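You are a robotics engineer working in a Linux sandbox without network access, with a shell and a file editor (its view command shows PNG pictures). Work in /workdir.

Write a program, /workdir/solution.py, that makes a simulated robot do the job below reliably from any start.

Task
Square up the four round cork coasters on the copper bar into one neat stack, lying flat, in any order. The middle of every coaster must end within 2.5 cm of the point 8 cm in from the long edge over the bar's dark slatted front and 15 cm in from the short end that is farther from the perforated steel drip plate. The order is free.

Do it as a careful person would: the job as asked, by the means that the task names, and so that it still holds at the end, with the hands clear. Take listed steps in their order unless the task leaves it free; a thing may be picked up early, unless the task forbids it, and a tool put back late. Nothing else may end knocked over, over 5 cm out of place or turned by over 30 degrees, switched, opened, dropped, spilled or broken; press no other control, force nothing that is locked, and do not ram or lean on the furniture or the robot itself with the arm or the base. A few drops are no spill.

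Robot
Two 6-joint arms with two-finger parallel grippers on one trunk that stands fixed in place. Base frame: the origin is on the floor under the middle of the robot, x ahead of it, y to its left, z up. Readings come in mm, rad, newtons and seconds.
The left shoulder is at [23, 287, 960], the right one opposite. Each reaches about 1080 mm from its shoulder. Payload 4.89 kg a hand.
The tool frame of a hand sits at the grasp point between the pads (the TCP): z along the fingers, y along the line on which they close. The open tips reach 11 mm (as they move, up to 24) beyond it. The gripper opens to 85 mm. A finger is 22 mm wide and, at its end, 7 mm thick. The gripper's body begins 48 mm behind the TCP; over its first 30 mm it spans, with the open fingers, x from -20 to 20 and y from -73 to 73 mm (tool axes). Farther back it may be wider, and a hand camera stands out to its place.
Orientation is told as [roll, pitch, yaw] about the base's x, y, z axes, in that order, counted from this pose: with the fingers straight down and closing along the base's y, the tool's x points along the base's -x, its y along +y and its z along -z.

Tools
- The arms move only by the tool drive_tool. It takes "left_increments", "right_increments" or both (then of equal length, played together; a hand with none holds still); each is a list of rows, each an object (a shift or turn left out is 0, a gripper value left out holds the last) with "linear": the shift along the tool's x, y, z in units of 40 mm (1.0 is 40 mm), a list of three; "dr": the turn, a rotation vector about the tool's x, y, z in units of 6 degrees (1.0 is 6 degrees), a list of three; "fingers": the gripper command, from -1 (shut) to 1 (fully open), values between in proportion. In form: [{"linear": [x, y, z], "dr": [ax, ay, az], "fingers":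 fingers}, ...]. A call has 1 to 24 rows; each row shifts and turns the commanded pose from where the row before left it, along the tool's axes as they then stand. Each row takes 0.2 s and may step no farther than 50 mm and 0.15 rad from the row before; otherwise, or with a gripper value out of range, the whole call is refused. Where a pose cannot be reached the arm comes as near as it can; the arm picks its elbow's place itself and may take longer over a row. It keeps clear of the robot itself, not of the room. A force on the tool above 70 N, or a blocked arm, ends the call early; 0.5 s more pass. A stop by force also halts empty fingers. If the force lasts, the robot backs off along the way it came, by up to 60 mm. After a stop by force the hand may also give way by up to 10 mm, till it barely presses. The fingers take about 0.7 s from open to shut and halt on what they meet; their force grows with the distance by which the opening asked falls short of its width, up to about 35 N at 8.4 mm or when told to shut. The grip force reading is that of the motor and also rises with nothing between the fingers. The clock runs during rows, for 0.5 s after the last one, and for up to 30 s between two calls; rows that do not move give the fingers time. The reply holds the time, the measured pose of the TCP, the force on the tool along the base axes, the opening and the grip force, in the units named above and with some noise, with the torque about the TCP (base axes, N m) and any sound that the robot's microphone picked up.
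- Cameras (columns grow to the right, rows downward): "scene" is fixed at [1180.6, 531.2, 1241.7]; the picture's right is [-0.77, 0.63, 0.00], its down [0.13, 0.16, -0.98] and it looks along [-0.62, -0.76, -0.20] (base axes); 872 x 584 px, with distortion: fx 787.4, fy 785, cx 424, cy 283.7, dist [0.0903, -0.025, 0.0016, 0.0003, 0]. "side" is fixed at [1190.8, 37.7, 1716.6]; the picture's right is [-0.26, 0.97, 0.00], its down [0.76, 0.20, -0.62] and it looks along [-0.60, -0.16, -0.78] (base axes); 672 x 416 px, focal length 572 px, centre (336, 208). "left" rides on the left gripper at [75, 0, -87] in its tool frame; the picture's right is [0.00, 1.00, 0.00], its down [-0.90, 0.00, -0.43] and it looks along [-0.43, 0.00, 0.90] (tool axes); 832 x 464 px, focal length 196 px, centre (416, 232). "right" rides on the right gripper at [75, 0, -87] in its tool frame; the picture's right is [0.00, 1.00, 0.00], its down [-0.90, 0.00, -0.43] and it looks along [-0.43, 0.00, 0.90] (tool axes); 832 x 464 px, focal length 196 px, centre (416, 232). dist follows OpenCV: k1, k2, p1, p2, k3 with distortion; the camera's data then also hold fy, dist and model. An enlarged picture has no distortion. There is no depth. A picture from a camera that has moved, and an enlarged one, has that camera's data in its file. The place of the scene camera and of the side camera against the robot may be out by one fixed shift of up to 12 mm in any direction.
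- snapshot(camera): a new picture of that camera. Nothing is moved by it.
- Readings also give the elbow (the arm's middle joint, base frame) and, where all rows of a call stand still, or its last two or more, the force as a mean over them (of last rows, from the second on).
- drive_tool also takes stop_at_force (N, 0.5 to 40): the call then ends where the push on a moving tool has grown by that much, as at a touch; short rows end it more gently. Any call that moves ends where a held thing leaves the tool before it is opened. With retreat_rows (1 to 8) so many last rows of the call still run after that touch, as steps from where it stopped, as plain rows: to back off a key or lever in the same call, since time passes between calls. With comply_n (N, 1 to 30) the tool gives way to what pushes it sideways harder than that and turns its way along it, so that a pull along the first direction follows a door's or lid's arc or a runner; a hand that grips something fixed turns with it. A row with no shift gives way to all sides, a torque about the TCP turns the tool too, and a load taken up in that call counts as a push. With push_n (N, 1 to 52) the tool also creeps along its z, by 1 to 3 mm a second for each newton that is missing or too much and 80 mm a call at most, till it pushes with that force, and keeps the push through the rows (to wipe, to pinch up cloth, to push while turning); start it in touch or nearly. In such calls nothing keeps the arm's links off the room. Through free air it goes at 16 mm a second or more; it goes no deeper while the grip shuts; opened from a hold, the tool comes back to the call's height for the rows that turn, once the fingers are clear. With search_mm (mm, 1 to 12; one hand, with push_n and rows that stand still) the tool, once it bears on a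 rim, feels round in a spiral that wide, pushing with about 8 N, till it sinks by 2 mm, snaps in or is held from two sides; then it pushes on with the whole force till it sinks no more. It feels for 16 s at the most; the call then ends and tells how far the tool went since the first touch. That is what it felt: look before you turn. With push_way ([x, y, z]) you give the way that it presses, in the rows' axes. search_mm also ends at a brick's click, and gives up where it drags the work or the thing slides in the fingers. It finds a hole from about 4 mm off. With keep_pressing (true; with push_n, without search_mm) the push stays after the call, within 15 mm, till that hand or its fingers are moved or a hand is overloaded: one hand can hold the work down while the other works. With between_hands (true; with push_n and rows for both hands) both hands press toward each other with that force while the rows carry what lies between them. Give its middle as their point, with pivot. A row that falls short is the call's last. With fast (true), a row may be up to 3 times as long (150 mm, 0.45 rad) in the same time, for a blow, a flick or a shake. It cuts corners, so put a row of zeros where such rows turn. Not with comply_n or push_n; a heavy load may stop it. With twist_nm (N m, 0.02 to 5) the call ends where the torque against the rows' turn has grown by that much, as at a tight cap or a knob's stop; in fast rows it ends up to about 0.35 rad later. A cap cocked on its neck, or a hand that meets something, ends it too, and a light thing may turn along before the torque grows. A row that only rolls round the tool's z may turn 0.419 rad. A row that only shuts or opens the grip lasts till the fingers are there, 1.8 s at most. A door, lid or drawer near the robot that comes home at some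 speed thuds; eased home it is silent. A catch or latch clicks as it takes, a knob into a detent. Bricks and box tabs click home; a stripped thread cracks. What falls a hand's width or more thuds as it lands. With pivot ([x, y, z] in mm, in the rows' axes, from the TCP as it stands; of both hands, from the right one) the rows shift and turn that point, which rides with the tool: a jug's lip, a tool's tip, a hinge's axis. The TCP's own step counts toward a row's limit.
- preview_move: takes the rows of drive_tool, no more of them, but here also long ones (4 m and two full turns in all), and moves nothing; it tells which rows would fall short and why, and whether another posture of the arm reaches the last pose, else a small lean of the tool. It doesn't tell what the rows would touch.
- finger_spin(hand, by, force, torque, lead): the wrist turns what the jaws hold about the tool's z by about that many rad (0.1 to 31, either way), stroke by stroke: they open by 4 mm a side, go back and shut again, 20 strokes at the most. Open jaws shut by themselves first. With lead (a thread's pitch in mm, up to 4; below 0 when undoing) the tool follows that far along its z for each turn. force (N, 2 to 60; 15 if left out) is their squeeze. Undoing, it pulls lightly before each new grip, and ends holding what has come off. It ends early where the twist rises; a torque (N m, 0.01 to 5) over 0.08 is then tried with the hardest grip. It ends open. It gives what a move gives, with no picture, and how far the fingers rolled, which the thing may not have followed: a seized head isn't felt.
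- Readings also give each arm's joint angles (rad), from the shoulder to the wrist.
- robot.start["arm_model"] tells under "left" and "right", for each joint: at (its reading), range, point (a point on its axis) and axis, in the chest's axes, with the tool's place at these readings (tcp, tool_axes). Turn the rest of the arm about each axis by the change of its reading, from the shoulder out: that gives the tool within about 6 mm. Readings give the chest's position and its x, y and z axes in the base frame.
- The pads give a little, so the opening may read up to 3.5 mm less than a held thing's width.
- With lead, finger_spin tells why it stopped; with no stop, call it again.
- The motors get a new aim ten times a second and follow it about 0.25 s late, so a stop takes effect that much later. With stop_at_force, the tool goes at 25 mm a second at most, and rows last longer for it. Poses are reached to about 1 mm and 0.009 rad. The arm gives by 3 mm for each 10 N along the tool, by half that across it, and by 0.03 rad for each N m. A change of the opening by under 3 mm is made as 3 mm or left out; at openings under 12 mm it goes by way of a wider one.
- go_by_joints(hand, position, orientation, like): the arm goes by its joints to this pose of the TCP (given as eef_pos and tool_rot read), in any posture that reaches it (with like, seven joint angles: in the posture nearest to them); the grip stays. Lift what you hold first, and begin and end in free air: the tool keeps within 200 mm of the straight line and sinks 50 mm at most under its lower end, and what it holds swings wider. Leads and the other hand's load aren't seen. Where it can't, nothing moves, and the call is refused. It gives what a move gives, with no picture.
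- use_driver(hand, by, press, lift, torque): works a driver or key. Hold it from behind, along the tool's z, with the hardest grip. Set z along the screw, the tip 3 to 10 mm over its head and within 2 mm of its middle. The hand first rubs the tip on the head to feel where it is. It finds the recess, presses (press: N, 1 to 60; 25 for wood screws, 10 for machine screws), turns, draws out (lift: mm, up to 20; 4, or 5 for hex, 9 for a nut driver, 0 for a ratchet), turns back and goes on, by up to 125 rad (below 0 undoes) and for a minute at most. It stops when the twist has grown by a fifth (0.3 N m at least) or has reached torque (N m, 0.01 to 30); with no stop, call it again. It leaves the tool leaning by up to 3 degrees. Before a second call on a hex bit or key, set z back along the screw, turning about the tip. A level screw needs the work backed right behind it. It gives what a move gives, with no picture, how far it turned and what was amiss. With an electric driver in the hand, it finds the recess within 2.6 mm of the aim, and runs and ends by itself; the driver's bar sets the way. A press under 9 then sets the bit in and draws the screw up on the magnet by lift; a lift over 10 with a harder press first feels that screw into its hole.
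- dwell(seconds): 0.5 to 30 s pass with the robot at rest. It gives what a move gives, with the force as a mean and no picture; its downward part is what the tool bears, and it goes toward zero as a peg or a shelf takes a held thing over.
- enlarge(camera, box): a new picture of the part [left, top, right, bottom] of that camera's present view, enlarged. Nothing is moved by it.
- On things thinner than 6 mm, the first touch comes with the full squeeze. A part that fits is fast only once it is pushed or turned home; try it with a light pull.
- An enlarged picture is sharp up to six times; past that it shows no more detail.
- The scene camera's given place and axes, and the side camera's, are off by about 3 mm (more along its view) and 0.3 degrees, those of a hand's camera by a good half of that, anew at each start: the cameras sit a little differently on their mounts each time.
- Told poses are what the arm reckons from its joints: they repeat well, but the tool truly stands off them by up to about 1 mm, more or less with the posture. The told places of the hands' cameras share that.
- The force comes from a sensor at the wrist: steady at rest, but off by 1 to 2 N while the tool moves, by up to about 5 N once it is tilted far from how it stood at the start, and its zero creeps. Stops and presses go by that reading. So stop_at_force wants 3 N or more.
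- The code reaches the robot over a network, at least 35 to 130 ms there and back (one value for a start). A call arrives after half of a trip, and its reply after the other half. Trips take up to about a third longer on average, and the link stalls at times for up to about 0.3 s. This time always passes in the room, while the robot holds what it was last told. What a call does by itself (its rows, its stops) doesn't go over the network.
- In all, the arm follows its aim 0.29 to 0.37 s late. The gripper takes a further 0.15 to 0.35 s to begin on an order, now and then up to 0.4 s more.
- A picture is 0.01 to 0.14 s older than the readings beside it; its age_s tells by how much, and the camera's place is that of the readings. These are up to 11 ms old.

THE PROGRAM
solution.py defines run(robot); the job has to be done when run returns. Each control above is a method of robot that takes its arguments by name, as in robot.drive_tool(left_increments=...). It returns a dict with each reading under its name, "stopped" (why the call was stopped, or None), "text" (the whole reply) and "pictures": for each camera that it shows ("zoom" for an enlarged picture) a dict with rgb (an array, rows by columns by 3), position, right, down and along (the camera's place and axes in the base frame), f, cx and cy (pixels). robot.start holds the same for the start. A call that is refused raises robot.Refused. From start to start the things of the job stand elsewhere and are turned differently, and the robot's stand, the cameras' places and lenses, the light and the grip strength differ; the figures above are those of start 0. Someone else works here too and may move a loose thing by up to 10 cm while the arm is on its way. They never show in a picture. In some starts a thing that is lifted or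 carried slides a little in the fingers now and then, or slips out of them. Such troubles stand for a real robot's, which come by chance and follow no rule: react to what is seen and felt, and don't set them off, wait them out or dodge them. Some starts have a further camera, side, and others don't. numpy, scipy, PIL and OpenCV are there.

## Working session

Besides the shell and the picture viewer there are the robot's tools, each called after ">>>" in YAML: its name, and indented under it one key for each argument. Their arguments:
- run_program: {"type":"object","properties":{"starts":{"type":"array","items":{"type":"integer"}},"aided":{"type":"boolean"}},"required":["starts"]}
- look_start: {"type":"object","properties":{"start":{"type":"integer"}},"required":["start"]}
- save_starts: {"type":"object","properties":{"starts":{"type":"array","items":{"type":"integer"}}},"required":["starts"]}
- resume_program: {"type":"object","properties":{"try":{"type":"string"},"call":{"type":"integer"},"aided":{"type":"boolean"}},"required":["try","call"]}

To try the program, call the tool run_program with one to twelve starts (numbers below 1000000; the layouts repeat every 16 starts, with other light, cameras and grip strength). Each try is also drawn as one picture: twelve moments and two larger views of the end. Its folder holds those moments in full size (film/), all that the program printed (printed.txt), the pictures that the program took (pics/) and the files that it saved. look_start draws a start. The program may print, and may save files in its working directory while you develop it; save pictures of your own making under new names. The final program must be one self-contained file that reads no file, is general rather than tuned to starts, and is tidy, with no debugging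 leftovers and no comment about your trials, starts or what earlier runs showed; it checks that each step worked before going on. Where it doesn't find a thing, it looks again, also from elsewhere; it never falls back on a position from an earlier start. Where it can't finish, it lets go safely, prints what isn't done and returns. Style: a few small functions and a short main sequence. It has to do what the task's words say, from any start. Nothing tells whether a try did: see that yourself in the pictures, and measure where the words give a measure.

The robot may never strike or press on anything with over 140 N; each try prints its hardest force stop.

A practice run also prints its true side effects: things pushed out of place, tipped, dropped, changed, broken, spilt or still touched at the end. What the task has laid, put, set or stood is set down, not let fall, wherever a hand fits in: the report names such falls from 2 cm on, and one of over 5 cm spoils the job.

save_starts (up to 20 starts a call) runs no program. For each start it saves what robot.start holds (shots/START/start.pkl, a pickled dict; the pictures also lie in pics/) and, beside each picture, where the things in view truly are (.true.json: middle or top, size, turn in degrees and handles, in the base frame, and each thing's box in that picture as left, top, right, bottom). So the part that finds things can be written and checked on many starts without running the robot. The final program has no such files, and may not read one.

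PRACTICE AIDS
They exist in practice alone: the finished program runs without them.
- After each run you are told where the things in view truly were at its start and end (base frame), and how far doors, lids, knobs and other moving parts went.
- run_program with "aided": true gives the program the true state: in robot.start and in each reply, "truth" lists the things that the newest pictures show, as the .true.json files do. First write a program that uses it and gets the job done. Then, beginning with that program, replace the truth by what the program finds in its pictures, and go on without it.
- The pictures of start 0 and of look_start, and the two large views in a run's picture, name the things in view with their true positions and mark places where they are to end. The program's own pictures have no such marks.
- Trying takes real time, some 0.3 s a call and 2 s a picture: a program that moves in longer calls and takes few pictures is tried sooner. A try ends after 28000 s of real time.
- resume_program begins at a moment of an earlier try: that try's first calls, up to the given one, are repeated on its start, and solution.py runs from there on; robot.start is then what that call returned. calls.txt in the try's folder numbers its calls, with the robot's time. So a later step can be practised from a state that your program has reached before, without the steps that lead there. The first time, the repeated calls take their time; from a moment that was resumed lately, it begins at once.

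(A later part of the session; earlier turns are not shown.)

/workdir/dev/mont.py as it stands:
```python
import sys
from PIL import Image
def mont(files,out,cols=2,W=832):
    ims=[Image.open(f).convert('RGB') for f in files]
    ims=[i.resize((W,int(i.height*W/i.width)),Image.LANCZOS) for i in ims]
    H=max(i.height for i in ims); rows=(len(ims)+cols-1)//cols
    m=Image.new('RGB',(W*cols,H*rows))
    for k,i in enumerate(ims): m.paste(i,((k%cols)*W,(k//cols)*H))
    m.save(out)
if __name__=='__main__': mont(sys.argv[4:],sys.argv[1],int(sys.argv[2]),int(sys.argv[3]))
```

View /workdir/runs/005_start0/film.png

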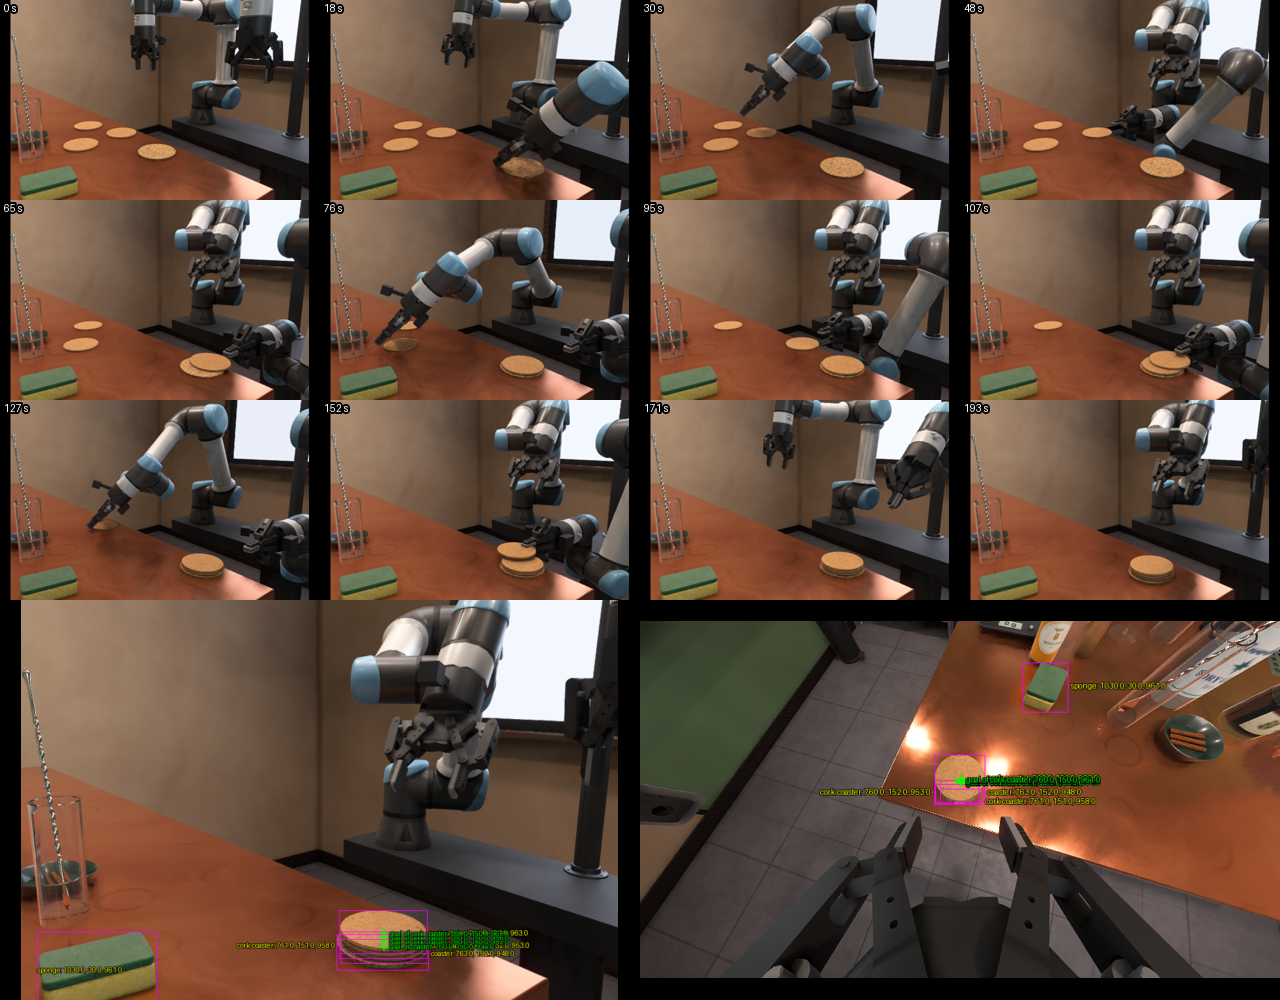

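```bash
cd /workdir; cat runs/005_start0/printed.txt | cut -c1-200 | head -150; ls runs/005_start0 runs/005_start0/pics | head -120
```

```text
{'stopped': None, 'text': 'right hand would fall short: row 1, 2 (row 1: joint 3 at its end (1 is at the shoulder); short by 501.0 mm and 0.0 rad; another posture of the arm reaches the last pose)', '
every row is in reach
t=3.9 r [ 560. -330. 1150.] at [560.4, -330.0, 1150.0] [-0.173, -0.002, 1.571] F [0.6, 0.3, 0.2] w 85.3 0.1 
t=6.5 l [ 600.  200. 1150.] at [599.8, 199.7, 1149.2] [-0.178, 0.002, 1.044] F [-0.2, -0.1, -0.6] w 85.3 0.0 
t=9.1 l [ 757.3  -23.6 1030.1] at [756.5, -23.3, 1029.9] [0.005, 0.782, 1.744] F [0.1, 0.2, 0.2] w 66.4 0.1 
t=10.3 l [757.3 -23.6 977.1] at [757.2, -23.9, 977.2] [0.003, 0.784, 1.742] F [0.0, 0.5, 0.2] w 66.4 0.0 
t=12.9 l [757.3 -23.6 960.1] at [757.0, -23.8, 965.1] [0.0, 0.784, 1.74] F [0.0, 0.3, 1.3] w 66.4 0.4 stopped in row 9 (
touch 945.004744758671
   truth [(750.0, 18.0, 948.0, 0), (739.0, -172.0, 947.0, 0), (786.0, -310.0, 947.0, 0), (880.0, -160.0, 947.0, 0)]
t=14.1 l [757.3 -23.6 966.4] at [756.7, -23.9, 966.1] [0.003, 0.784, 1.744] F [-0.2, 0.7, 0.0] w 66.4 0.1 
t=16.3 l [744.4  50.2 966.4] at [744.1, 50.6, 966.2] [0.0, 0.787, 1.742] F [0.2, 0.1, 0.2] w 66.4 0.0 
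   truth [(738.0, 86.0, 948.0, 0), (739.0, -172.0, 947.0, 0), (786.0, -310.0, 947.0, 0), (880.0, -160.0, 947.0, 0)]
t=18.4 l [732.9 116.2 966.4] at [732.9, 116.5, 965.8] [0.0, 0.787, 1.742] F [-0.1, -0.1, 0.5] w 66.4 0.2 
   truth [(726.0, 152.0, 948.0, 0), (739.0, -172.0, 947.0, 0), (786.0, -310.0, 947.0, 0), (880.0, -160.0, 947.0, 0)]
goal [727. 150.]
t=19.8 l [733.9 110.3 967.6] at [733.4, 110.3, 966.8] [0.002, 0.785, 1.742] F [0.2, 0.6, 0.2] w 66.4 0.1 
t=21.0 l [ 733.9  110.3 1037.6] at [734.1, 110.4, 1036.7] [0.002, 0.785, 1.743] F [-0.1, 0.4, -0.2] w 66.4 0.0 
t=23.7 l [ 560.  330. 1100.] at [560.2, 330.2, 1098.8] [-0.786, 0.002, 1.571] F [-0.8, 0.7, -1.7] w 25.7 0.1 
t=27.3 r [ 645.1 -105.2 1115. ] at [645.2, -105.4, 1114.6] [-0.005, 0.697, -3.107] F [2.4, -0.5, 1.1] w 85.3 0.0 
   truth [(726.0, 152.0, 948.0, 0), (739.0, -172.0, 947.0, 0), (786.0, -310.0, 947.0, 0), (880.0, -160.0, 947.0, 0)]
t=29.7 r [ 772.  -198.4 1030.1] at [772.5, -198.7, 1030.0] [0.002, 0.782, 2.462] F [1.9, -1.0, 2.3] w 66.4 0.1 
t=31.1 r [ 772.  -198.4  977.1] at [772.1, -198.9, 977.0] [0.002, 0.784, 2.464] F [1.4, -1.5, 1.6] w 65.9 0.1 
t=33.7 r [ 772.  -198.4  960.1] at [772.2, -198.8, 964.9] [0.0, 0.784, 2.463] F [2.9, -1.1, 2.9] w 66.4 0.2 stopped in row 9 (
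touch 944.804744758671
   truth [(726.0, 152.0, 948.0, 0), (739.0, -172.0, 947.0, 0), (786.0, -310.0, 947.0, 0), (880.0, -160.0, 947.0, 0)]
t=34.8 r [ 772.  -198.4  966.2] at [772.2, -198.9, 965.8] [0.002, 0.784, 2.464] F [1.9, -1.4, 2.0] w 66.4 0.1 
t=36.2 r [ 745.3 -177.   966.2] at [745.2, -177.8, 966.3] [0.0, 0.784, 2.463] F [2.2, -1.7, 3.1] w 66.4 0.2 
   truth [(726.0, 152.0, 948.0, 0), (720.0, -158.0, 947.0, 0), (786.0, -310.0, 947.0, 0), (880.0, -160.0, 947.0, 0)]
t=37.8 r [ 724.8 -160.6  966.2] at [724.8, -161.1, 966.2] [0.0, 0.784, 2.463] F [2.9, -1.8, 3.5] w 66.4 0.3 
   truth [(726.0, 152.0, 948.0, 0), (700.0, -141.0, 947.0, 0), (786.0, -310.0, 947.0, 0), (880.0, -160.0, 947.0, 0)]
goal [ 698.  -139.2]
t=39.1 r [ 729.4 -164.4  967.4] at [729.1, -164.6, 967.0] [0.002, 0.784, 2.464] F [2.3, -1.0, 2.2] w 65.9 0.0 
t=40.6 r [ 729.4 -164.4 1037.4] at [729.3, -164.7, 1037.3] [0.002, 0.782, 2.465] F [1.4, -1.5, 1.4] w 66.4 0.1 
t=43.0 r [ 609.3   58.9 1115. ] at [610.4, 59.2, 1115.3] [0.003, 0.696, -2.869] F [2.8, 0.7, 0.9] w 66.4 0.0 
   truth [(726.0, 152.0, 948.0, 0), (700.0, -141.0, 947.0, 0), (786.0, -310.0, 947.0, 0), (880.0, -160.0, 947.0, 0)]
t=45.5 l [600. 200. 980.] at [600.2, 199.9, 979.4] [-1.573, 0.002, 1.574] F [-1.8, 2.0, -2.9] w 25.7 0.1 
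t=48.3 l [ 610.  -141.   948.5] at [610.6, -141.4, 948.2] [-1.573, 0.0, 1.576] F [-1.7, 2.1, -3.2] w 25.7 0.0 
t=50.8 l [ 648.  -141.   948.5] at [649.4, -141.6, 948.2] [-1.573, 0.002, 1.574] F [-2.0, 1.8, -3.3] w 25.7 0.2 
t=52.2 l None at [649.4, -141.7, 948.1] [-1.573, 0.002, 1.574] F [-2.2, 2.1, -3.2] w 5.1 31.7 
   truth [(726.0, 152.0, 948.0, 0), (700.0, -141.0, 949.0, 0), (786.0, -310.0, 947.0, 0), (880.0, -160.0, 947.0, 0)]
t=53.5 l [ 648.  -141.   958.5] at [649.4, -141.2, 958.4] [-1.573, 0.002, 1.574] F [-1.8, 2.0, -3.7] w 5.1 32.2 
   truth [(726.0, 152.0, 948.0, 0), (700.0, -141.0, 958.0, 0), (786.0, -310.0, 947.0, 0), (880.0, -160.0, 947.0, 0)]
t=58.5 l [648.  152.  958.5] at [648.7, 152.4, 958.4] [-1.573, 0.002, 1.572] F [-2.3, 1.9, -3.1] w 5.1 32.0 
   truth [(726.0, 152.0, 948.0, 0), (699.0, 153.0, 959.0, 0), (786.0, -310.0, 947.0, 0), (880.0, -160.0, 947.0, 0)]
t=59.8 l [648.  152.  954.5] at [648.6, 152.0, 954.6] [-1.575, 0.002, 1.574] F [-2.1, 2.2, -3.1] w 5.1 32.0 
   truth [(726.0, 152.0, 948.0, 0), (699.0, 153.0, 955.0, 0), (786.0, -310.0, 947.0, 0), (880.0, -160.0, 947.0, 0)]
t=61.4 l None at [648.6, 152.0, 954.5] [-1.573, 0.002, 1.574] F [-2.1, 1.9, -3.3] w 16.7 0.1 
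   truth [(726.0, 152.0, 948.0, 0), (699.0, 153.0, 953.0, 0), (786.0, -310.0, 947.0, 0), (880.0, -160.0, 947.0, 0)]
t=63.1 l [613.  152.  954.5] at [613.6, 152.5, 954.5] [-1.575, 0.002, 1.574] F [-1.9, 2.1, -3.2] w 16.7 0.1 
t=64.5 l None at [613.6, 152.4, 954.4] [-1.575, 0.002, 1.574] F [-1.7, 1.8, -3.2] w 0.0 27.5 
   truth [(726.0, 152.0, 948.0, 0), (699.0, 153.0, 953.0, 0), (786.0, -310.0, 947.0, 0), (880.0, -160.0, 947.0, 0)]
t=67.3 l [653.  152.  953.5] at [653.1, 152.3, 953.7] [-1.575, 0.002, 1.574] F [-2.6, 2.0, -3.0] w 0.0 28.0 
   truth [(727.0, 152.0, 948.0, 0), (725.0, 153.0, 953.0, 0), (786.0, -310.0, 947.0, 0), (880.0, -160.0, 947.0, 0)]
t=68.7 l [603.  152.  953.5] at [603.2, 153.1, 953.1] [-1.572, 0.002, 1.574] F [-2.0, 2.0, -3.3] w 0.0 28.2 
   truth [(727.0, 152.0, 948.0, 0), (725.0, 153.0, 953.0, 0), (786.0, -310.0, 947.0, 0), (880.0, -160.0, 947.0, 0)]
t=70.0 l [600. 200. 980.] at [599.4, 200.5, 979.5] [-1.573, 0.002, 1.572] F [-1.9, 1.7, -3.1] w 0.0 27.8 
t=71.8 r [ 645.1 -105.2 1115. ] at [646.0, -105.5, 1115.0] [-0.005, 0.697, -3.103] F [2.7, 0.0, 0.6] w 66.4 0.1 
   truth [(727.0, 152.0, 948.0, 0), (725.0, 153.0, 953.0, 0), (786.0, -310.0, 947.0, 0), (880.0, -160.0, 947.0, 0)]
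t=74.7 r [ 913.  -186.4 1030.1] at [912.8, -188.1, 1029.0] [0.006, 0.782, 2.47] F [1.2, -1.2, 2.6] w 65.9 0.1 
t=76.0 r [ 913.  -186.4  977.1] at [913.1, -187.2, 977.0] [0.003, 0.783, 2.47] F [1.6, -1.5, 2.7] w 66.4 0.0 
t=78.7 r [ 913.  -186.4  960.1] at [913.1, -187.4, 964.9] [0.0, 0.787, 2.468] F [2.5, -1.0, 2.7] w 66.4 0.1 stopped in row 9 (
touch 944.804744758671
   truth [(727.0, 152.0, 948.0, 0), (725.0, 153.0, 953.0, 0), (786.0, -310.0, 947.0, 0), (880.0, -160.0, 947.0, 0)]
t=79.8 r [ 913.  -186.4  966.2] at [913.1, -187.3, 966.0] [0.0, 0.787, 2.468] F [1.9, -0.9, 2.0] w 66.4 0.1 
t=82.8 r [ 815.8 -108.6  966.2] at [815.5, -109.3, 966.4] [0.0, 0.787, 2.466] F [2.6, -2.0, 2.8] w 66.4 0.6 
   truth [(727.0, 152.0, 948.0, 0), (725.0, 153.0, 953.0, 0), (786.0, -310.0, 947.0, 0), (791.0, -89.0, 947.0, 0)]
t=85.8 r [724.8 -35.8 966.2] at [725.3, -36.6, 966.6] [0.0, 0.787, 2.468] F [2.6, -1.8, 1.5] w 66.4 0.1 
   truth [(727.0, 152.0, 948.0, 0), (725.0, 153.0, 953.0, 0), (786.0, -310.0, 947.0, 0), (701.0, -17.0, 947.0, 0)]
goal [698.  -14.4]
t=87.1 r [729.4 -39.6 967.4] at [730.4, -39.6, 967.5] [0.0, 0.787, 2.466] F [1.7, -1.6, 2.2] w 66.4 0.1 
t=88.5 r [ 729.4  -39.6 1037.4] at [730.0, -40.3, 1037.6] [0.0, 0.785, 2.468] F [2.7, -1.4, 1.2] w 66.4 0.0 
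t=91.0 r [ 609.3   58.9 1115. ] at [610.8, 58.6, 1116.0] [0.004, 0.694, -2.869] F [2.6, 0.2, 0.1] w 66.4 0.0 
   truth [(727.0, 152.0, 948.0, 0), (725.0, 153.0, 953.0, 0), (786.0, -310.0, 947.0, 0), (701.0, -17.0, 947.0, 0)]
t=92.7 l [600. 200. 980.] at [599.5, 200.4, 979.6] [-1.574, 0.002, 1.574] F [-1.8, 1.8, -3.2] w 25.9 0.1 
t=94.9 l [610.  -17.  948.5] at [609.5, -16.7, 948.6] [-1.574, 0.002, 1.576] F [-1.8, 2.1, -3.8] w 25.9 0.0 
t=97.3 l [648.  -17.  948.5] at [648.5, -16.5, 948.5] [-1.572, 0.002, 1.574] F [-2.2, 1.9, -3.1] w 25.9 0.1 
t=98.9 l None at [648.5, -16.5, 948.5] [-1.572, 0.002, 1.574] F [-2.4, 2.1, -3.1] w 4.9 32.0 
   truth [(727.0, 152.0, 948.0, 0), (725.0, 153.0, 953.0, 0), (786.0, -310.0, 947.0, 0), (700.0, -17.0, 948.0, 0)]
t=100.5 l [648.  -17.  963.5] at [648.6, -16.4, 963.6] [-1.572, 0.002, 1.574] F [-2.3, 1.7, -3.6] w 5.1 32.2 
   truth [(727.0, 152.0, 948.0, 0), (725.0, 153.0, 953.0, 0), (786.0, -310.0, 947.0, 0), (701.0, -17.0, 964.0, 0)]
t=103.9 l [648.  152.  963.5] at [647.9, 152.2, 963.6] [-1.573, 0.002, 1.573] F [-2.2, 1.7, -3.5] w 5.1 32.4 
   truth [(727.0, 152.0, 948.0, 0), (725.0, 153.0, 953.0, 0), (786.0, -310.0, 947.0, 0), (700.0, 152.0, 963.0, 0)]
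t=105.2 l [648.  152.  959.5] at [647.8, 152.1, 959.5] [-1.573, 0.002, 1.574] F [-1.8, 1.9, -3.4] w 5.1 32.2 
   truth [(727.0, 152.0, 948.0, 0), (725.0, 153.0, 953.0, 0), (786.0, -310.0, 947.0, 0), (700.0, 152.0, 959.0, 0)]
t=106.8 l None at [647.8, 152.1, 959.5] [-1.573, 0.002, 1.574] F [-1.9, 1.9, -3.1] w 16.7 0.1 
   truth [(727.0, 152.0, 948.0, 0), (725.0, 153.0, 953.0, 0), (786.0, -310.0, 947.0, 0), (700.0, 152.0, 958.0, 0)]
t=108.5 l [613.  152.  959.5] at [612.8, 152.4, 959.3] [-1.573, 0.002, 1.574] F [-1.7, 2.1, -3.1] w 16.7 0.1 
t=110.1 l None at [612.9, 152.3, 959.4] [-1.573, 0.002, 1.574] F [-1.6, 2.1, -3.2] w 0.0 27.7 
   truth [(727.0, 152.0, 948.0, 0), (725.0, 153.0, 953.0, 0), (786.0, -310.0, 947.0, 0), (700.0, 152.0, 958.0, 0)]
t=112.8 l [654.  152.  958.5] at [654.0, 152.8, 958.8] [-1.574, 0.002, 1.574] F [-2.4, 1.9, -3.1] w 0.0 27.9 
   truth [(727.0, 152.0, 948.0, 0), (725.0, 153.0, 953.0, 0), (786.0, -310.0, 947.0, 0), (725.0, 152.0, 958.0, 0)]
t=114.2 l [604.  152.  958.5] at [604.3, 152.8, 958.3] [-1.574, 0.002, 1.574] F [-1.6, 1.9, -3.2] w 0.0 28.2 
   truth [(727.0, 152.0, 948.0, 0), (725.0, 153.0, 953.0, 0), (786.0, -310.0, 947.0, 0), (725.0, 152.0, 958.0, 0)]
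t=115.5 l [600. 200. 980.] at [599.7, 200.5, 979.3] [-1.573, 0.002, 1.573] F [-1.8, 2.2, -3.4] w 0.0 27.8 
t=117.3 r [ 645.1 -105.2 1115. ] at [645.8, -104.8, 1115.3] [0.0, 0.691, -3.098] F [2.7, 0.5, 1.5] w 66.4 0.0 
   truth [(727.0, 152.0, 948.0, 0), (725.0, 153.0, 953.0, 0), (786.0, -310.0, 947.0, 0), (725.0, 152.0, 958.0, 0)]
t=120.1 r [ 819.  -336.4 1030.1] at [818.5, -337.9, 1030.1] [0.003, 0.782, 2.464] F [2.5, -1.1, 2.0] w 66.4 0.1 
t=121.3 r [ 819.  -336.4  977.1] at [818.4, -337.4, 977.6] [0.004, 0.783, 2.466] F [2.0, -2.1, 2.3] w 65.9 0.1 
t=124.0 r [ 819.  -336.4  960.1] at [818.5, -337.7, 964.9] [0.002, 0.784, 2.465] F [2.8, -1.5, 3.1] w 66.4 0.2 stopped in row 9 (
touch 944.804744758671
   truth [(727.0, 152.0, 948.0, 0), (725.0, 153.0, 953.0, 0), (786.0, -310.0, 947.0, 0), (725.0, 152.0, 958.0, 0)]
t=125.2 r [ 819.  -336.4  966.2] at [818.4, -337.5, 966.0] [0.004, 0.784, 2.466] F [2.6, -1.7, 2.5] w 66.4 0.0 
t=127.2 r [ 768.8 -296.2  966.2] at [768.1, -297.1, 966.2] [0.004, 0.784, 2.466] F [3.7, -2.3, 4.1] w 66.4 0.8 
   truth [(727.0, 152.0, 948.0, 0), (725.0, 153.0, 953.0, 0), (743.0, -277.0, 947.0, 0), (725.0, 152.0, 958.0, 0)]
t=129.2 r [ 724.8 -261.   966.2] at [724.4, -261.5, 966.3] [0.004, 0.784, 2.466] F [2.1, -1.7, 2.4] w 66.4 0.1 
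   truth [(727.0, 152.0, 948.0, 0), (725.0, 153.0, 953.0, 0), (700.0, -241.0, 947.0, 0), (725.0, 152.0, 958.0, 0)]
goal [ 698.  -239.6]
t=130.7 r [ 729.4 -264.8  967.4] at [728.8, -265.0, 967.2] [0.004, 0.784, 2.466] F [1.4, -1.5, 1.6] w 66.4 0.0 
t=132.1 r [ 729.4 -264.8 1037.4] at [728.7, -264.9, 1037.1] [0.003, 0.782, 2.466] F [2.0, -0.9, 1.3] w 66.4 0.0 
t=135.1 r [ 609.3   58.9 1115. ] at [610.8, 59.5, 1115.8] [0.003, 0.696, -2.871] F [2.5, 0.1, 1.0] w 66.4 0.1 
   truth [(727.0, 152.0, 948.0, 0), (725.0, 153.0, 953.0, 0), (700.0, -241.0, 947.0, 0), (725.0, 152.0, 958.0, 0)]
t=136.7 l [600. 200. 980.] at [599.8, 200.4, 979.5] [-1.573, 0.001, 1.574] F [-1.8, 1.9, -3.1] w 25.9 0.1 
t=140.1 l [ 610.  -241.   948.5] at [610.9, -240.5, 948.7] [-1.573, 0.001, 1.576] F [-2.2, 2.3, -3.4] w 25.9 0.1 
t=142.5 l [ 648.  -241.   948.5] at [650.1, -240.4, 949.3] [-1.573, 0.001, 1.574] F [-2.0, 2.1, -3.0] w 25.9 0.1 
t=144.1 l None at [650.1, -240.4, 949.3] [-1.573, 0.001, 1.574] F [-2.2, 2.0, -3.0] w 4.9 31.8 
   truth [(727.0, 152.0, 948.0, 0), (725.0, 153.0, 953.0, 0), (700.0, -241.0, 949.0, 0), (725.0, 152.0, 958.0, 0)]
t=145.8 l [ 648.  -241.   968.5] at [650.1, -240.3, 969.2] [-1.573, 0.001, 1.574] F [-1.9, 2.0, -3.6] w 4.9 31.9 
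   truth [(727.0, 152.0, 948.0, 0), (725.0, 153.0, 953.0, 0), (699.0, -241.0, 969.0, 0), (725.0, 152.0, 958.0, 0)]
t=153.0 l [648.  152.  968.5] at [648.7, 153.7, 968.6] [-1.575, 0.001, 1.573] F [-2.0, 1.7, -3.2] w 5.1 32.0 
   truth [(727.0, 152.0, 948.0, 0), (725.0, 153.0, 953.0, 0), (698.0, 153.0, 968.0, 0), (725.0, 152.0, 958.0, 0)]
t=154.4 l [648.  152.  964.5] at [648.6, 153.9, 964.6] [-1.573, 0.0, 1.574] F [-2.0, 2.0, -3.0] w 5.1 31.7 
   truth [(727.0, 152.0, 948.0, 0), (725.0, 153.0, 953.0, 0), (698.0, 153.0, 964.0, 0), (725.0, 152.0, 958.0, 0)]
t=155.9 l None at [648.6, 153.9, 964.6] [-1.573, 0.0, 1.574] F [-2.0, 2.0, -3.1] w 16.7 0.1 
   truth [(727.0, 152.0, 948.0, 0), (725.0, 153.0, 953.0, 0), (698.0, 153.0, 963.0, 0), (725.0, 152.0, 958.0, 0)]
t=157.7 l [613.  152.  964.5] at [613.5, 154.0, 964.1] [-1.573, 0.0, 1.574] F [-2.1, 1.9, -3.3] w 16.7 0.1 
t=159.1 l None at [613.4, 154.0, 964.2] [-1.573, 0.0, 1.574] F [-1.8, 1.9, -3.3] w 0.0 27.5 
   truth [(727.0, 152.0, 948.0, 0), (725.0, 153.0, 953.0, 0), (698.0, 153.0, 963.0, 0), (725.0, 152.0, 958.0, 0)]
t=161.9 l [654.  152.  963.5] at [655.0, 154.3, 963.7] [-1.573, 0.0, 1.574] F [-2.4, 1.6, -3.2] w 0.0 28.1 
   truth [(727.0, 152.0, 948.0, 0), (725.0, 153.0, 953.0, 0), (726.0, 152.0, 963.0, 0), (726.0, 152.0, 958.0, 0)]
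t=163.2 l [604.  152.  963.5] at [605.3, 154.0, 963.7] [-1.572, 0.002, 1.572] F [-1.7, 1.7, -3.3] w 0.0 28.2 
   truth [(727.0, 152.0, 948.0, 0), (725.0, 153.0, 953.0, 0), (726.0, 152.0, 963.0, 0), (726.0, 152.0, 958.0, 0)]
t=164.6 l [600. 200. 980.] at [600.7, 201.6, 979.7] [-1.572, 0.0, 1.572] F [-2.4, 1.7, -2.9] w 0.0 28.3 
t=168.6 r [ 560. -330. 1150.] at [560.1, -329.3, 1151.0] [-0.178, -0.002, 1.566] F [1.5, 0.3, 0.6] w 66.4 0.1 
t=171.4 l [ 600.  200. 1100.] at [600.5, 201.5, 1099.6] [-0.615, -0.523, 0.96] F [-0.9, 1.2, -1.6] w 0.0 28.3 
t=174.3 l [ 620.  200. 1100.] at [620.5, 201.7, 1100.1] [-0.002, 0.002, 0.002] F [0.0, -0.1, 0.2] w 0.0 28.4 
   truth [(727.0, 152.0, 948.0, 0), (725.0, 153.0, 953.0, 0), (726.0, 152.0, 963.0, 0), (726.0, 152.0, 958.0, 0)]
t=175.8 l [ 673.1  155.3 1027.4] at [673.8, 157.2, 1027.2] [-0.004, 0.0, -0.057] F [-0.2, -0.2, -0.3] w 65.6 0.1 
t=177.1 l [673.1 155.3 974.4] at [673.8, 156.9, 974.6] [-0.006, -0.002, -0.057] F [-0.1, -0.1, 0.1] w 65.6 0.0 
t=179.4 l [673.1 155.3 957.4] at [673.8, 157.0, 962.4] [-0.004, -0.002, -0.057] F [-0.2, -0.2, 1.0] w 65.9 0.1 stopped in row 9 (
touch 944.9810174983635
   truth [(727.0, 152.0, 948.0, 0), (725.0, 153.0, 953.0, 0), (726.0, 152.0, 963.0, 0), (726.0, 152.0, 958.0, 0)]
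t=180.6 l [673.1 155.3 963.7] at [673.8, 157.1, 963.7] [-0.006, -0.002, -0.057] F [0.0, 0.1, 0.4] w 65.6 0.0 
t=182.1 l [697.6 153.8 963.7] at [698.7, 155.9, 963.5] [-0.006, -0.002, -0.057] F [-0.2, 0.0, 0.5] w 65.9 0.2 
   truth [(746.0, 153.0, 948.0, 0), (744.0, 153.0, 953.0, 0), (745.0, 152.0, 963.0, 0), (745.0, 153.0, 958.0, 0)]
t=183.4 l [714.1 152.8 963.7] at [715.0, 154.5, 963.7] [-0.006, -0.002, -0.057] F [-0.9, -0.2, 0.5] w 65.9 0.0 
   truth [(763.0, 152.0, 948.0, 0), (760.0, 152.0, 953.0, 0), (761.0, 151.0, 963.0, 0), (761.0, 151.0, 958.0, 0)]
goal [760. 150.]
t=184.8 l [708.1 153.1 964.9] at [709.2, 155.6, 965.2] [-0.006, -0.002, -0.057] F [0.0, -0.1, 0.0] w 65.6 0.0 
t=186.2 l [ 708.1  153.1 1034.9] at [708.9, 155.3, 1035.3] [-0.006, -0.002, -0.057] F [0.0, -0.2, -0.1] w 65.6 0.0 
t=188.4 l [ 620.  330. 1150.] at [619.8, 331.8, 1149.7] [-0.007, -0.004, -0.057] F [-0.4, -0.3, 0.1] w 65.6 0.1 
runs/005_start0:
calls.txt
film
film.png
pics
printed.txt
snap01_left.pkl
snap02_left.pkl
snap03_left.pkl
snap04_right.pkl
snap05_right.pkl
snap06_right.pkl
snap07_right.pkl
snap08_right.pkl
snap09_right.pkl
snap10_right.pkl
snap11_right.pkl
snap12_right.pkl
snap13_right.pkl
snap14_right.pkl
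snap15_right.pkl
snap16_right.pkl
snap17_right.pkl
snap18_right.pkl
snap19_right.pkl
snap20_right.pkl
snap21_right.pkl
snap22_right.pkl
snap23_right.pkl
snap24_right.pkl
snap25_right.pkl
snap26_right.pkl
snap27_right.pkl
snap28_right.pkl
snap29_right.pkl
snap30_right.pkl
snap31_right.pkl
snap32_right.pkl
snap33_right.pkl
snap34_right.pkl
snap35_right.pkl
snap36_right.pkl
snap37_right.pkl
snap38_right.pkl
snap39_right.pkl
snap40_right.pkl
snap41_right.pkl
snap42_right.pkl
snap43_left.pkl
snap44_left.pkl
snap45_left.pkl
snap46_left.pkl
snap47_right.pkl
snap48_right.pkl
snap49_scene.pkl
solution.py

runs/005_start0/pics:
000_left.json
000_left.png
000_right.json
000_right.png
000_scene.json
000_scene.png
000_side.json
000_side.png
010_left.json
010_left.png
013_left.json
013_left.png
016_left.json
016_left.png
022_right.json
022_right.png
027_right.json
027_right.png
031_right.json
031_right.png
033_right.json
033_right.png
038_right.json
038_right.png
044_right.json
044_right.png
047_right.json
047_right.png
049_right.json
049_right.png
052_right.json
052_right.png
054_right.json
054_right.png
058_right.json
058_right.png
060_right.json
060_right.png
062_zoom.json
062_zoom.png
066_right.json
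066_right.png
071_right.json
071_right.png
075_right.json
075_right.png
077_right.json
077_right.png
082_right.json
082_right.png
088_right.json
088_right.png
091_right.json
091_right.png
093_right.json
093_right.png
095_right.json
095_right.png
098_right.json
098_right.png
101_right.json
101_right.png
```

```bash
cd /workdir; python3 dev/mont.py /tmp/m1.png 2 700 runs/005_start0/pics/0{38,44,49,54,58,60}_right.png; python3 - <<'E'
import pickle
for s in range(16):
    import json,glob
    T={}
    for f in glob.glob(f'/workdir/shots/{s}/pics/*.true.json')+glob.glob(f'/workdir/shots/{s}/*.true.json'):
        d=json.load(open(f)); d=d['things'] if isinstance(d,dict) and 'things' in d else d
        for t in d:
            T[(t['name'],tuple(t.get('centre',t.get('top',[0,0,0]))))]=t
    out=[(k[0][:7],k[1][:2]) for k in T if 'coaster' in k[0] or 'glass' in k[0] or 'dish' in k[0]]
    print(s,sorted(out))
E
```

```text
0 [('coaster', (750.0, 18.0)), ('cork co', (739.0, -172.0)), ('cork co', (786.0, -310.0)), ('cork co', (880.0, -160.0))]
1 [('coaster', (820.0, 20.0)), ('cork co', (814.0, -102.0)), ('cork co', (834.0, -262.0)), ('cork co', (932.0, -69.0))]
2 [('coaster', (799.0, 71.0)), ('cork co', (770.0, -60.0)), ('cork co', (802.0, -306.0)), ('cork co', (880.0, -60.0))]
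3 [('coaster', (845.0, 71.0)), ('cork co', (815.0, -265.0)), ('cork co', (820.0, -110.0)), ('cork co', (930.0, -110.0))]
4 [('coaster', (786.0, 47.0)), ('cork co', (770.0, -110.0)), ('cork co', (798.0, -250.0)), ('cork co', (880.0, -110.0))]
5 [('coaster', (790.0, 171.0)), ('cork co', (744.0, -14.0)), ('cork co', (770.0, -190.0)), ('cork co', (880.0, -60.0))]
6 [('coaster', (870.0, 20.0)), ('cork co', (863.0, -113.0)), ('cork co', (888.0, -267.0)), ('cork co', (995.0, -81.0))]
7 [('coaster', (837.0, 54.0)), ('cork co', (820.0, -110.0)), ('cork co', (829.0, -320.0)), ('cork co', (956.0, -92.0))]
8 [('coaster', (822.0, 95.0)), ('cork co', (791.0, -114.0)), ('cork co', (844.0, -282.0)), ('cork co', (930.0, -110.0))]
9 [('coaster', (839.0, 68.0)), ('cork co', (793.0, -82.0)), ('cork co', (840.0, -255.0)), ('cork co', (930.0, -110.0))]
10 [('coaster', (751.0, 117.0)), ('cork co', (741.0, -32.0)), ('cork co', (800.0, -213.0)), ('cork co', (880.0, -60.0))]
11 [('coaster', (773.0, 54.0)), ('cork co', (762.0, -270.0)), ('cork co', (770.0, -110.0)), ('cork co', (880.0, -110.0))]
12 [('coaster', (850.0, -13.0)), ('cork co', (820.0, -160.0)), ('cork co', (850.0, -377.0)), ('cork co', (930.0, -160.0))]
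13 [('coaster', (817.0, 66.0)), ('cork co', (820.0, -110.0)), ('cork co', (865.0, -239.0)), ('cork co', (930.0, -110.0))]
14 [('coaster', (769.0, 66.0)), ('cork co', (758.0, -267.0)), ('cork co', (770.0, -110.0)), ('cork co', (880.0, -110.0))]
15 [('coaster', (762.0, 0.0)), ('cork co', (742.0, -168.0)), ('cork co', (761.0, -345.0)), ('cork co', (867.0, -160.0))]
```

View /tmp/m1.png

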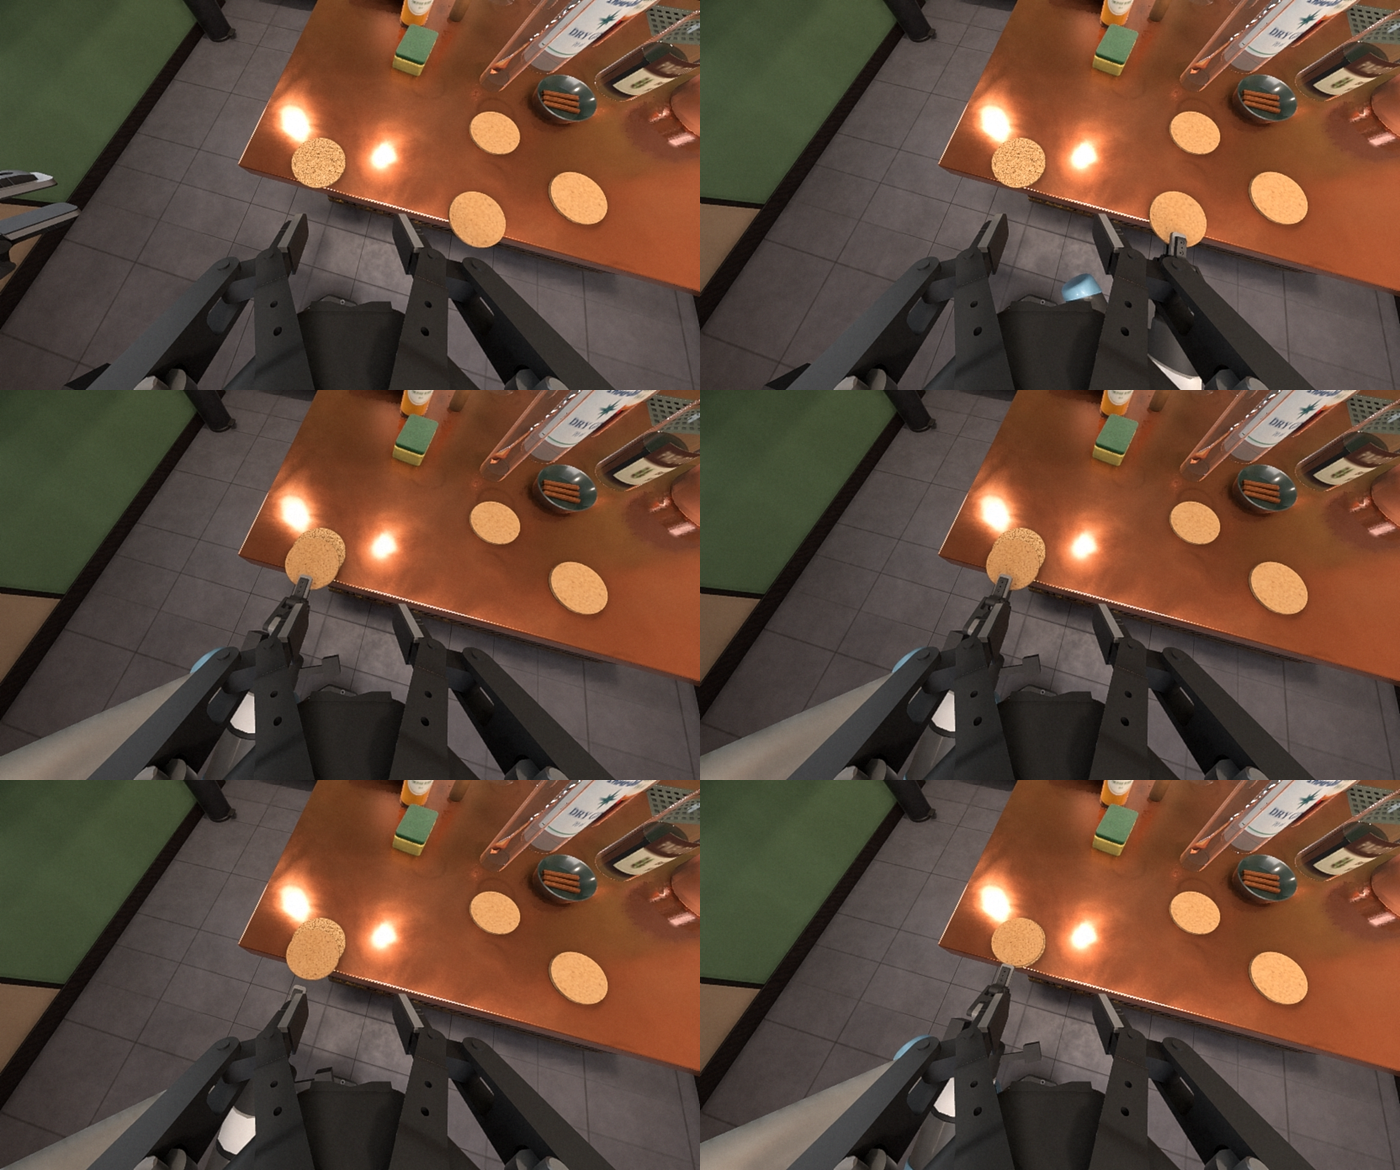

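```bash
cd /workdir/dev; python3 - <<'E'
import pickle,numpy as np,scipy,cv2
print(scipy.__version__,cv2.__version__,np.__version__)
d=pickle.load(open('../runs/006_start7/snap04_right.pkl','rb'))
for t in d['truth']: print({k:v for k,v in t.items() if k in('name','centre','top','size','tilt')})
for s in range(16):
    st=pickle.load(open(f'../shots/{s}/start.pkl','rb')); print(s,st['left_eef_pos'],st['left_tool_rot'],st['right_eef_pos'],st['right_tool_rot'])
print(np.round(st['arm_model']['right']['range'],2).tolist())
E
python3 mont.py /tmp/m1.png 2 700 ../runs/006_start7/pics/*_right.png; ls ../runs/006_start7/pics
```

```text
1.16.1 4.12.0 2.3.5
{'name': 'coaster', 'centre': [837.0, 54.0, 948.0], 'size': [100.0, 100.0, 6.0], 'tilt': 0}
{'name': 'copper bar top', 'top': [1060.0, -575.0, 945.0], 'size': [1800.0, 540.0]}
{'name': 'cork coaster', 'centre': [820.0, -110.0, 947.0], 'size': [96.0, 96.0, 5.0], 'tilt': 0}
{'name': 'cork coaster', 'centre': [829.0, -320.0, 947.0], 'size': [96.0, 96.0, 5.0], 'tilt': 0}
{'name': 'cork coaster', 'centre': [956.0, -92.0, 947.0], 'size': [96.0, 96.0, 5.0], 'tilt': 0}
{'name': 'cinnamon stick', 'centre': [1020.0, -230.0, 954.0], 'size': [68.0, 9.0, 9.0], 'tilt': 0}
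{'name': 'cinnamon stick', 'centre': [1035.0, -230.0, 954.0], 'size': [68.0, 9.0, 9.0], 'tilt': 0}
{'name': 'garnish dish', 'centre': [1035.0, -230.0, 956.0], 'size': [112.0, 109.0, 21.0], 'tilt': 0}
{'name': 'cinnamon stick', 'centre': [1050.0, -230.0, 954.0], 'size': [68.0, 9.0, 9.0], 'tilt': 0}
{'name': 'pimento dram bottle', 'centre': [1120.0, -355.0, 1040.0], 'size': [82.0, 82.0, 190.0], 'tilt': 0}
{'name': 'ice cube', 'centre': [1059.0, -564.0, 962.0], 'size': [27.0, 27.0, 27.0], 'tilt': 0}
{'name': 'ice tub', 'centre': [1100.0, -540.0, 976.0], 'size': [172.0, 168.0, 62.0], 'tilt': 0}
{'name': 'pimento dram bottle stopper', 'centre': [1120.0, -355.0, 1135.0], 'size': [25.0, 25.0, 30.0], 'tilt': 0}
{'name': 'spoon glass', 'centre': [1060.0, -100.0, 1020.0], 'size': [56.0, 54.0, 150.0], 'tilt': 0}
{'name': 'bar spoon', 'centre': [1060.0, -125.0, 1106.0], 'size': [24.0, 9.0, 300.0], 'tilt': 16}
{'name': 'dry gin bottle', 'centre': [1150.0, -200.0, 1068.0], 'size': [78.0, 78.0, 246.0], 'tilt': 0}
0 [541.1, 147.4, 1141.9] [0.0, 0.0, 0.0] [561.9, -278.3, 1138.5] [0.0, 0.0, 0.0]
1 [448.0, 156.2, 1226.3] [0.001, 0.0, 0.002] [525.0, -196.6, 1206.2] [0.0, 0.0, 0.0]
2 [537.1, 160.5, 1164.5] [0.0, 0.0, 0.0] [526.3, -192.1, 1198.2] [0.0, 0.0, 0.0]
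3 [519.3, 211.3, 1170.0] [0.0, 0.0, 0.0] [482.7, -285.1, 1235.5] [0.0, 0.0, 0.0]
4 [528.2, 187.8, 1190.1] [0.0, 0.0, 0.0] [499.6, -254.7, 1210.5] [0.0, 0.0, 0.0]
5 [444.3, 168.0, 1214.1] [0.0, -0.002, 0.002] [456.7, -127.9, 1205.9] [0.0, -0.002, 0.0]
6 [534.4, 169.7, 1177.2] [0.0, -0.002, 0.0] [522.0, -205.1, 1205.1] [0.0, 0.0, 0.0]
7 [442.2, 169.4, 1212.9] [0.0, 0.0, -0.002] [520.7, -296.5, 1163.0] [-0.002, 0.002, -0.002]
8 [520.7, 206.9, 1136.8] [0.002, 0.002, -0.002] [520.0, -209.8, 1187.0] [0.0, 0.0, 0.0]
9 [538.2, 155.8, 1128.1] [0.0, 0.0, 0.0] [481.9, -286.1, 1236.4] [0.0, 0.0, 0.0]
10 [442.0, 171.6, 1229.8] [0.0, 0.0, -0.002] [501.7, -249.5, 1159.6] [0.002, 0.0, -0.002]
11 [508.4, 235.3, 1143.8] [0.0, 0.002, -0.002] [501.2, -251.0, 1179.6] [0.0, -0.002, 0.0]
12 [383.8, 583.2, 1227.0] [0.0, 0.0, 0.002] [570.1, -301.4, 1172.6] [0.0, 0.002, 0.001]
13 [517.6, 215.2, 1176.1] [0.0, 0.0, 0.0] [519.3, -211.5, 1216.4] [0.002, 0.002, -0.002]
14 [542.4, 142.4, 1169.2] [-0.002, -0.002, 0.002] [485.8, -279.9, 1192.2] [0.0, 0.0, 0.0]
15 [449.4, 153.0, 1233.4] [0.0, 0.0, 0.0] [490.8, -271.3, 1222.4] [0.002, -0.002, 0.0]
[[-2.97, 2.97], [-1.66, 1.95], [0.0, 0.0], [0.03, 2.86], [-1.15, 4.76], [-2.97, 2.97], [-3.05, 3.05]]
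000_left.json
000_left.png
000_right.json
000_right.png
000_scene.json
000_scene.png
000_side.json
000_side.png
005_right.json
005_right.png
008_right.json
008_right.png
010_right.json
010_right.png
017_right.json
017_right.png
```

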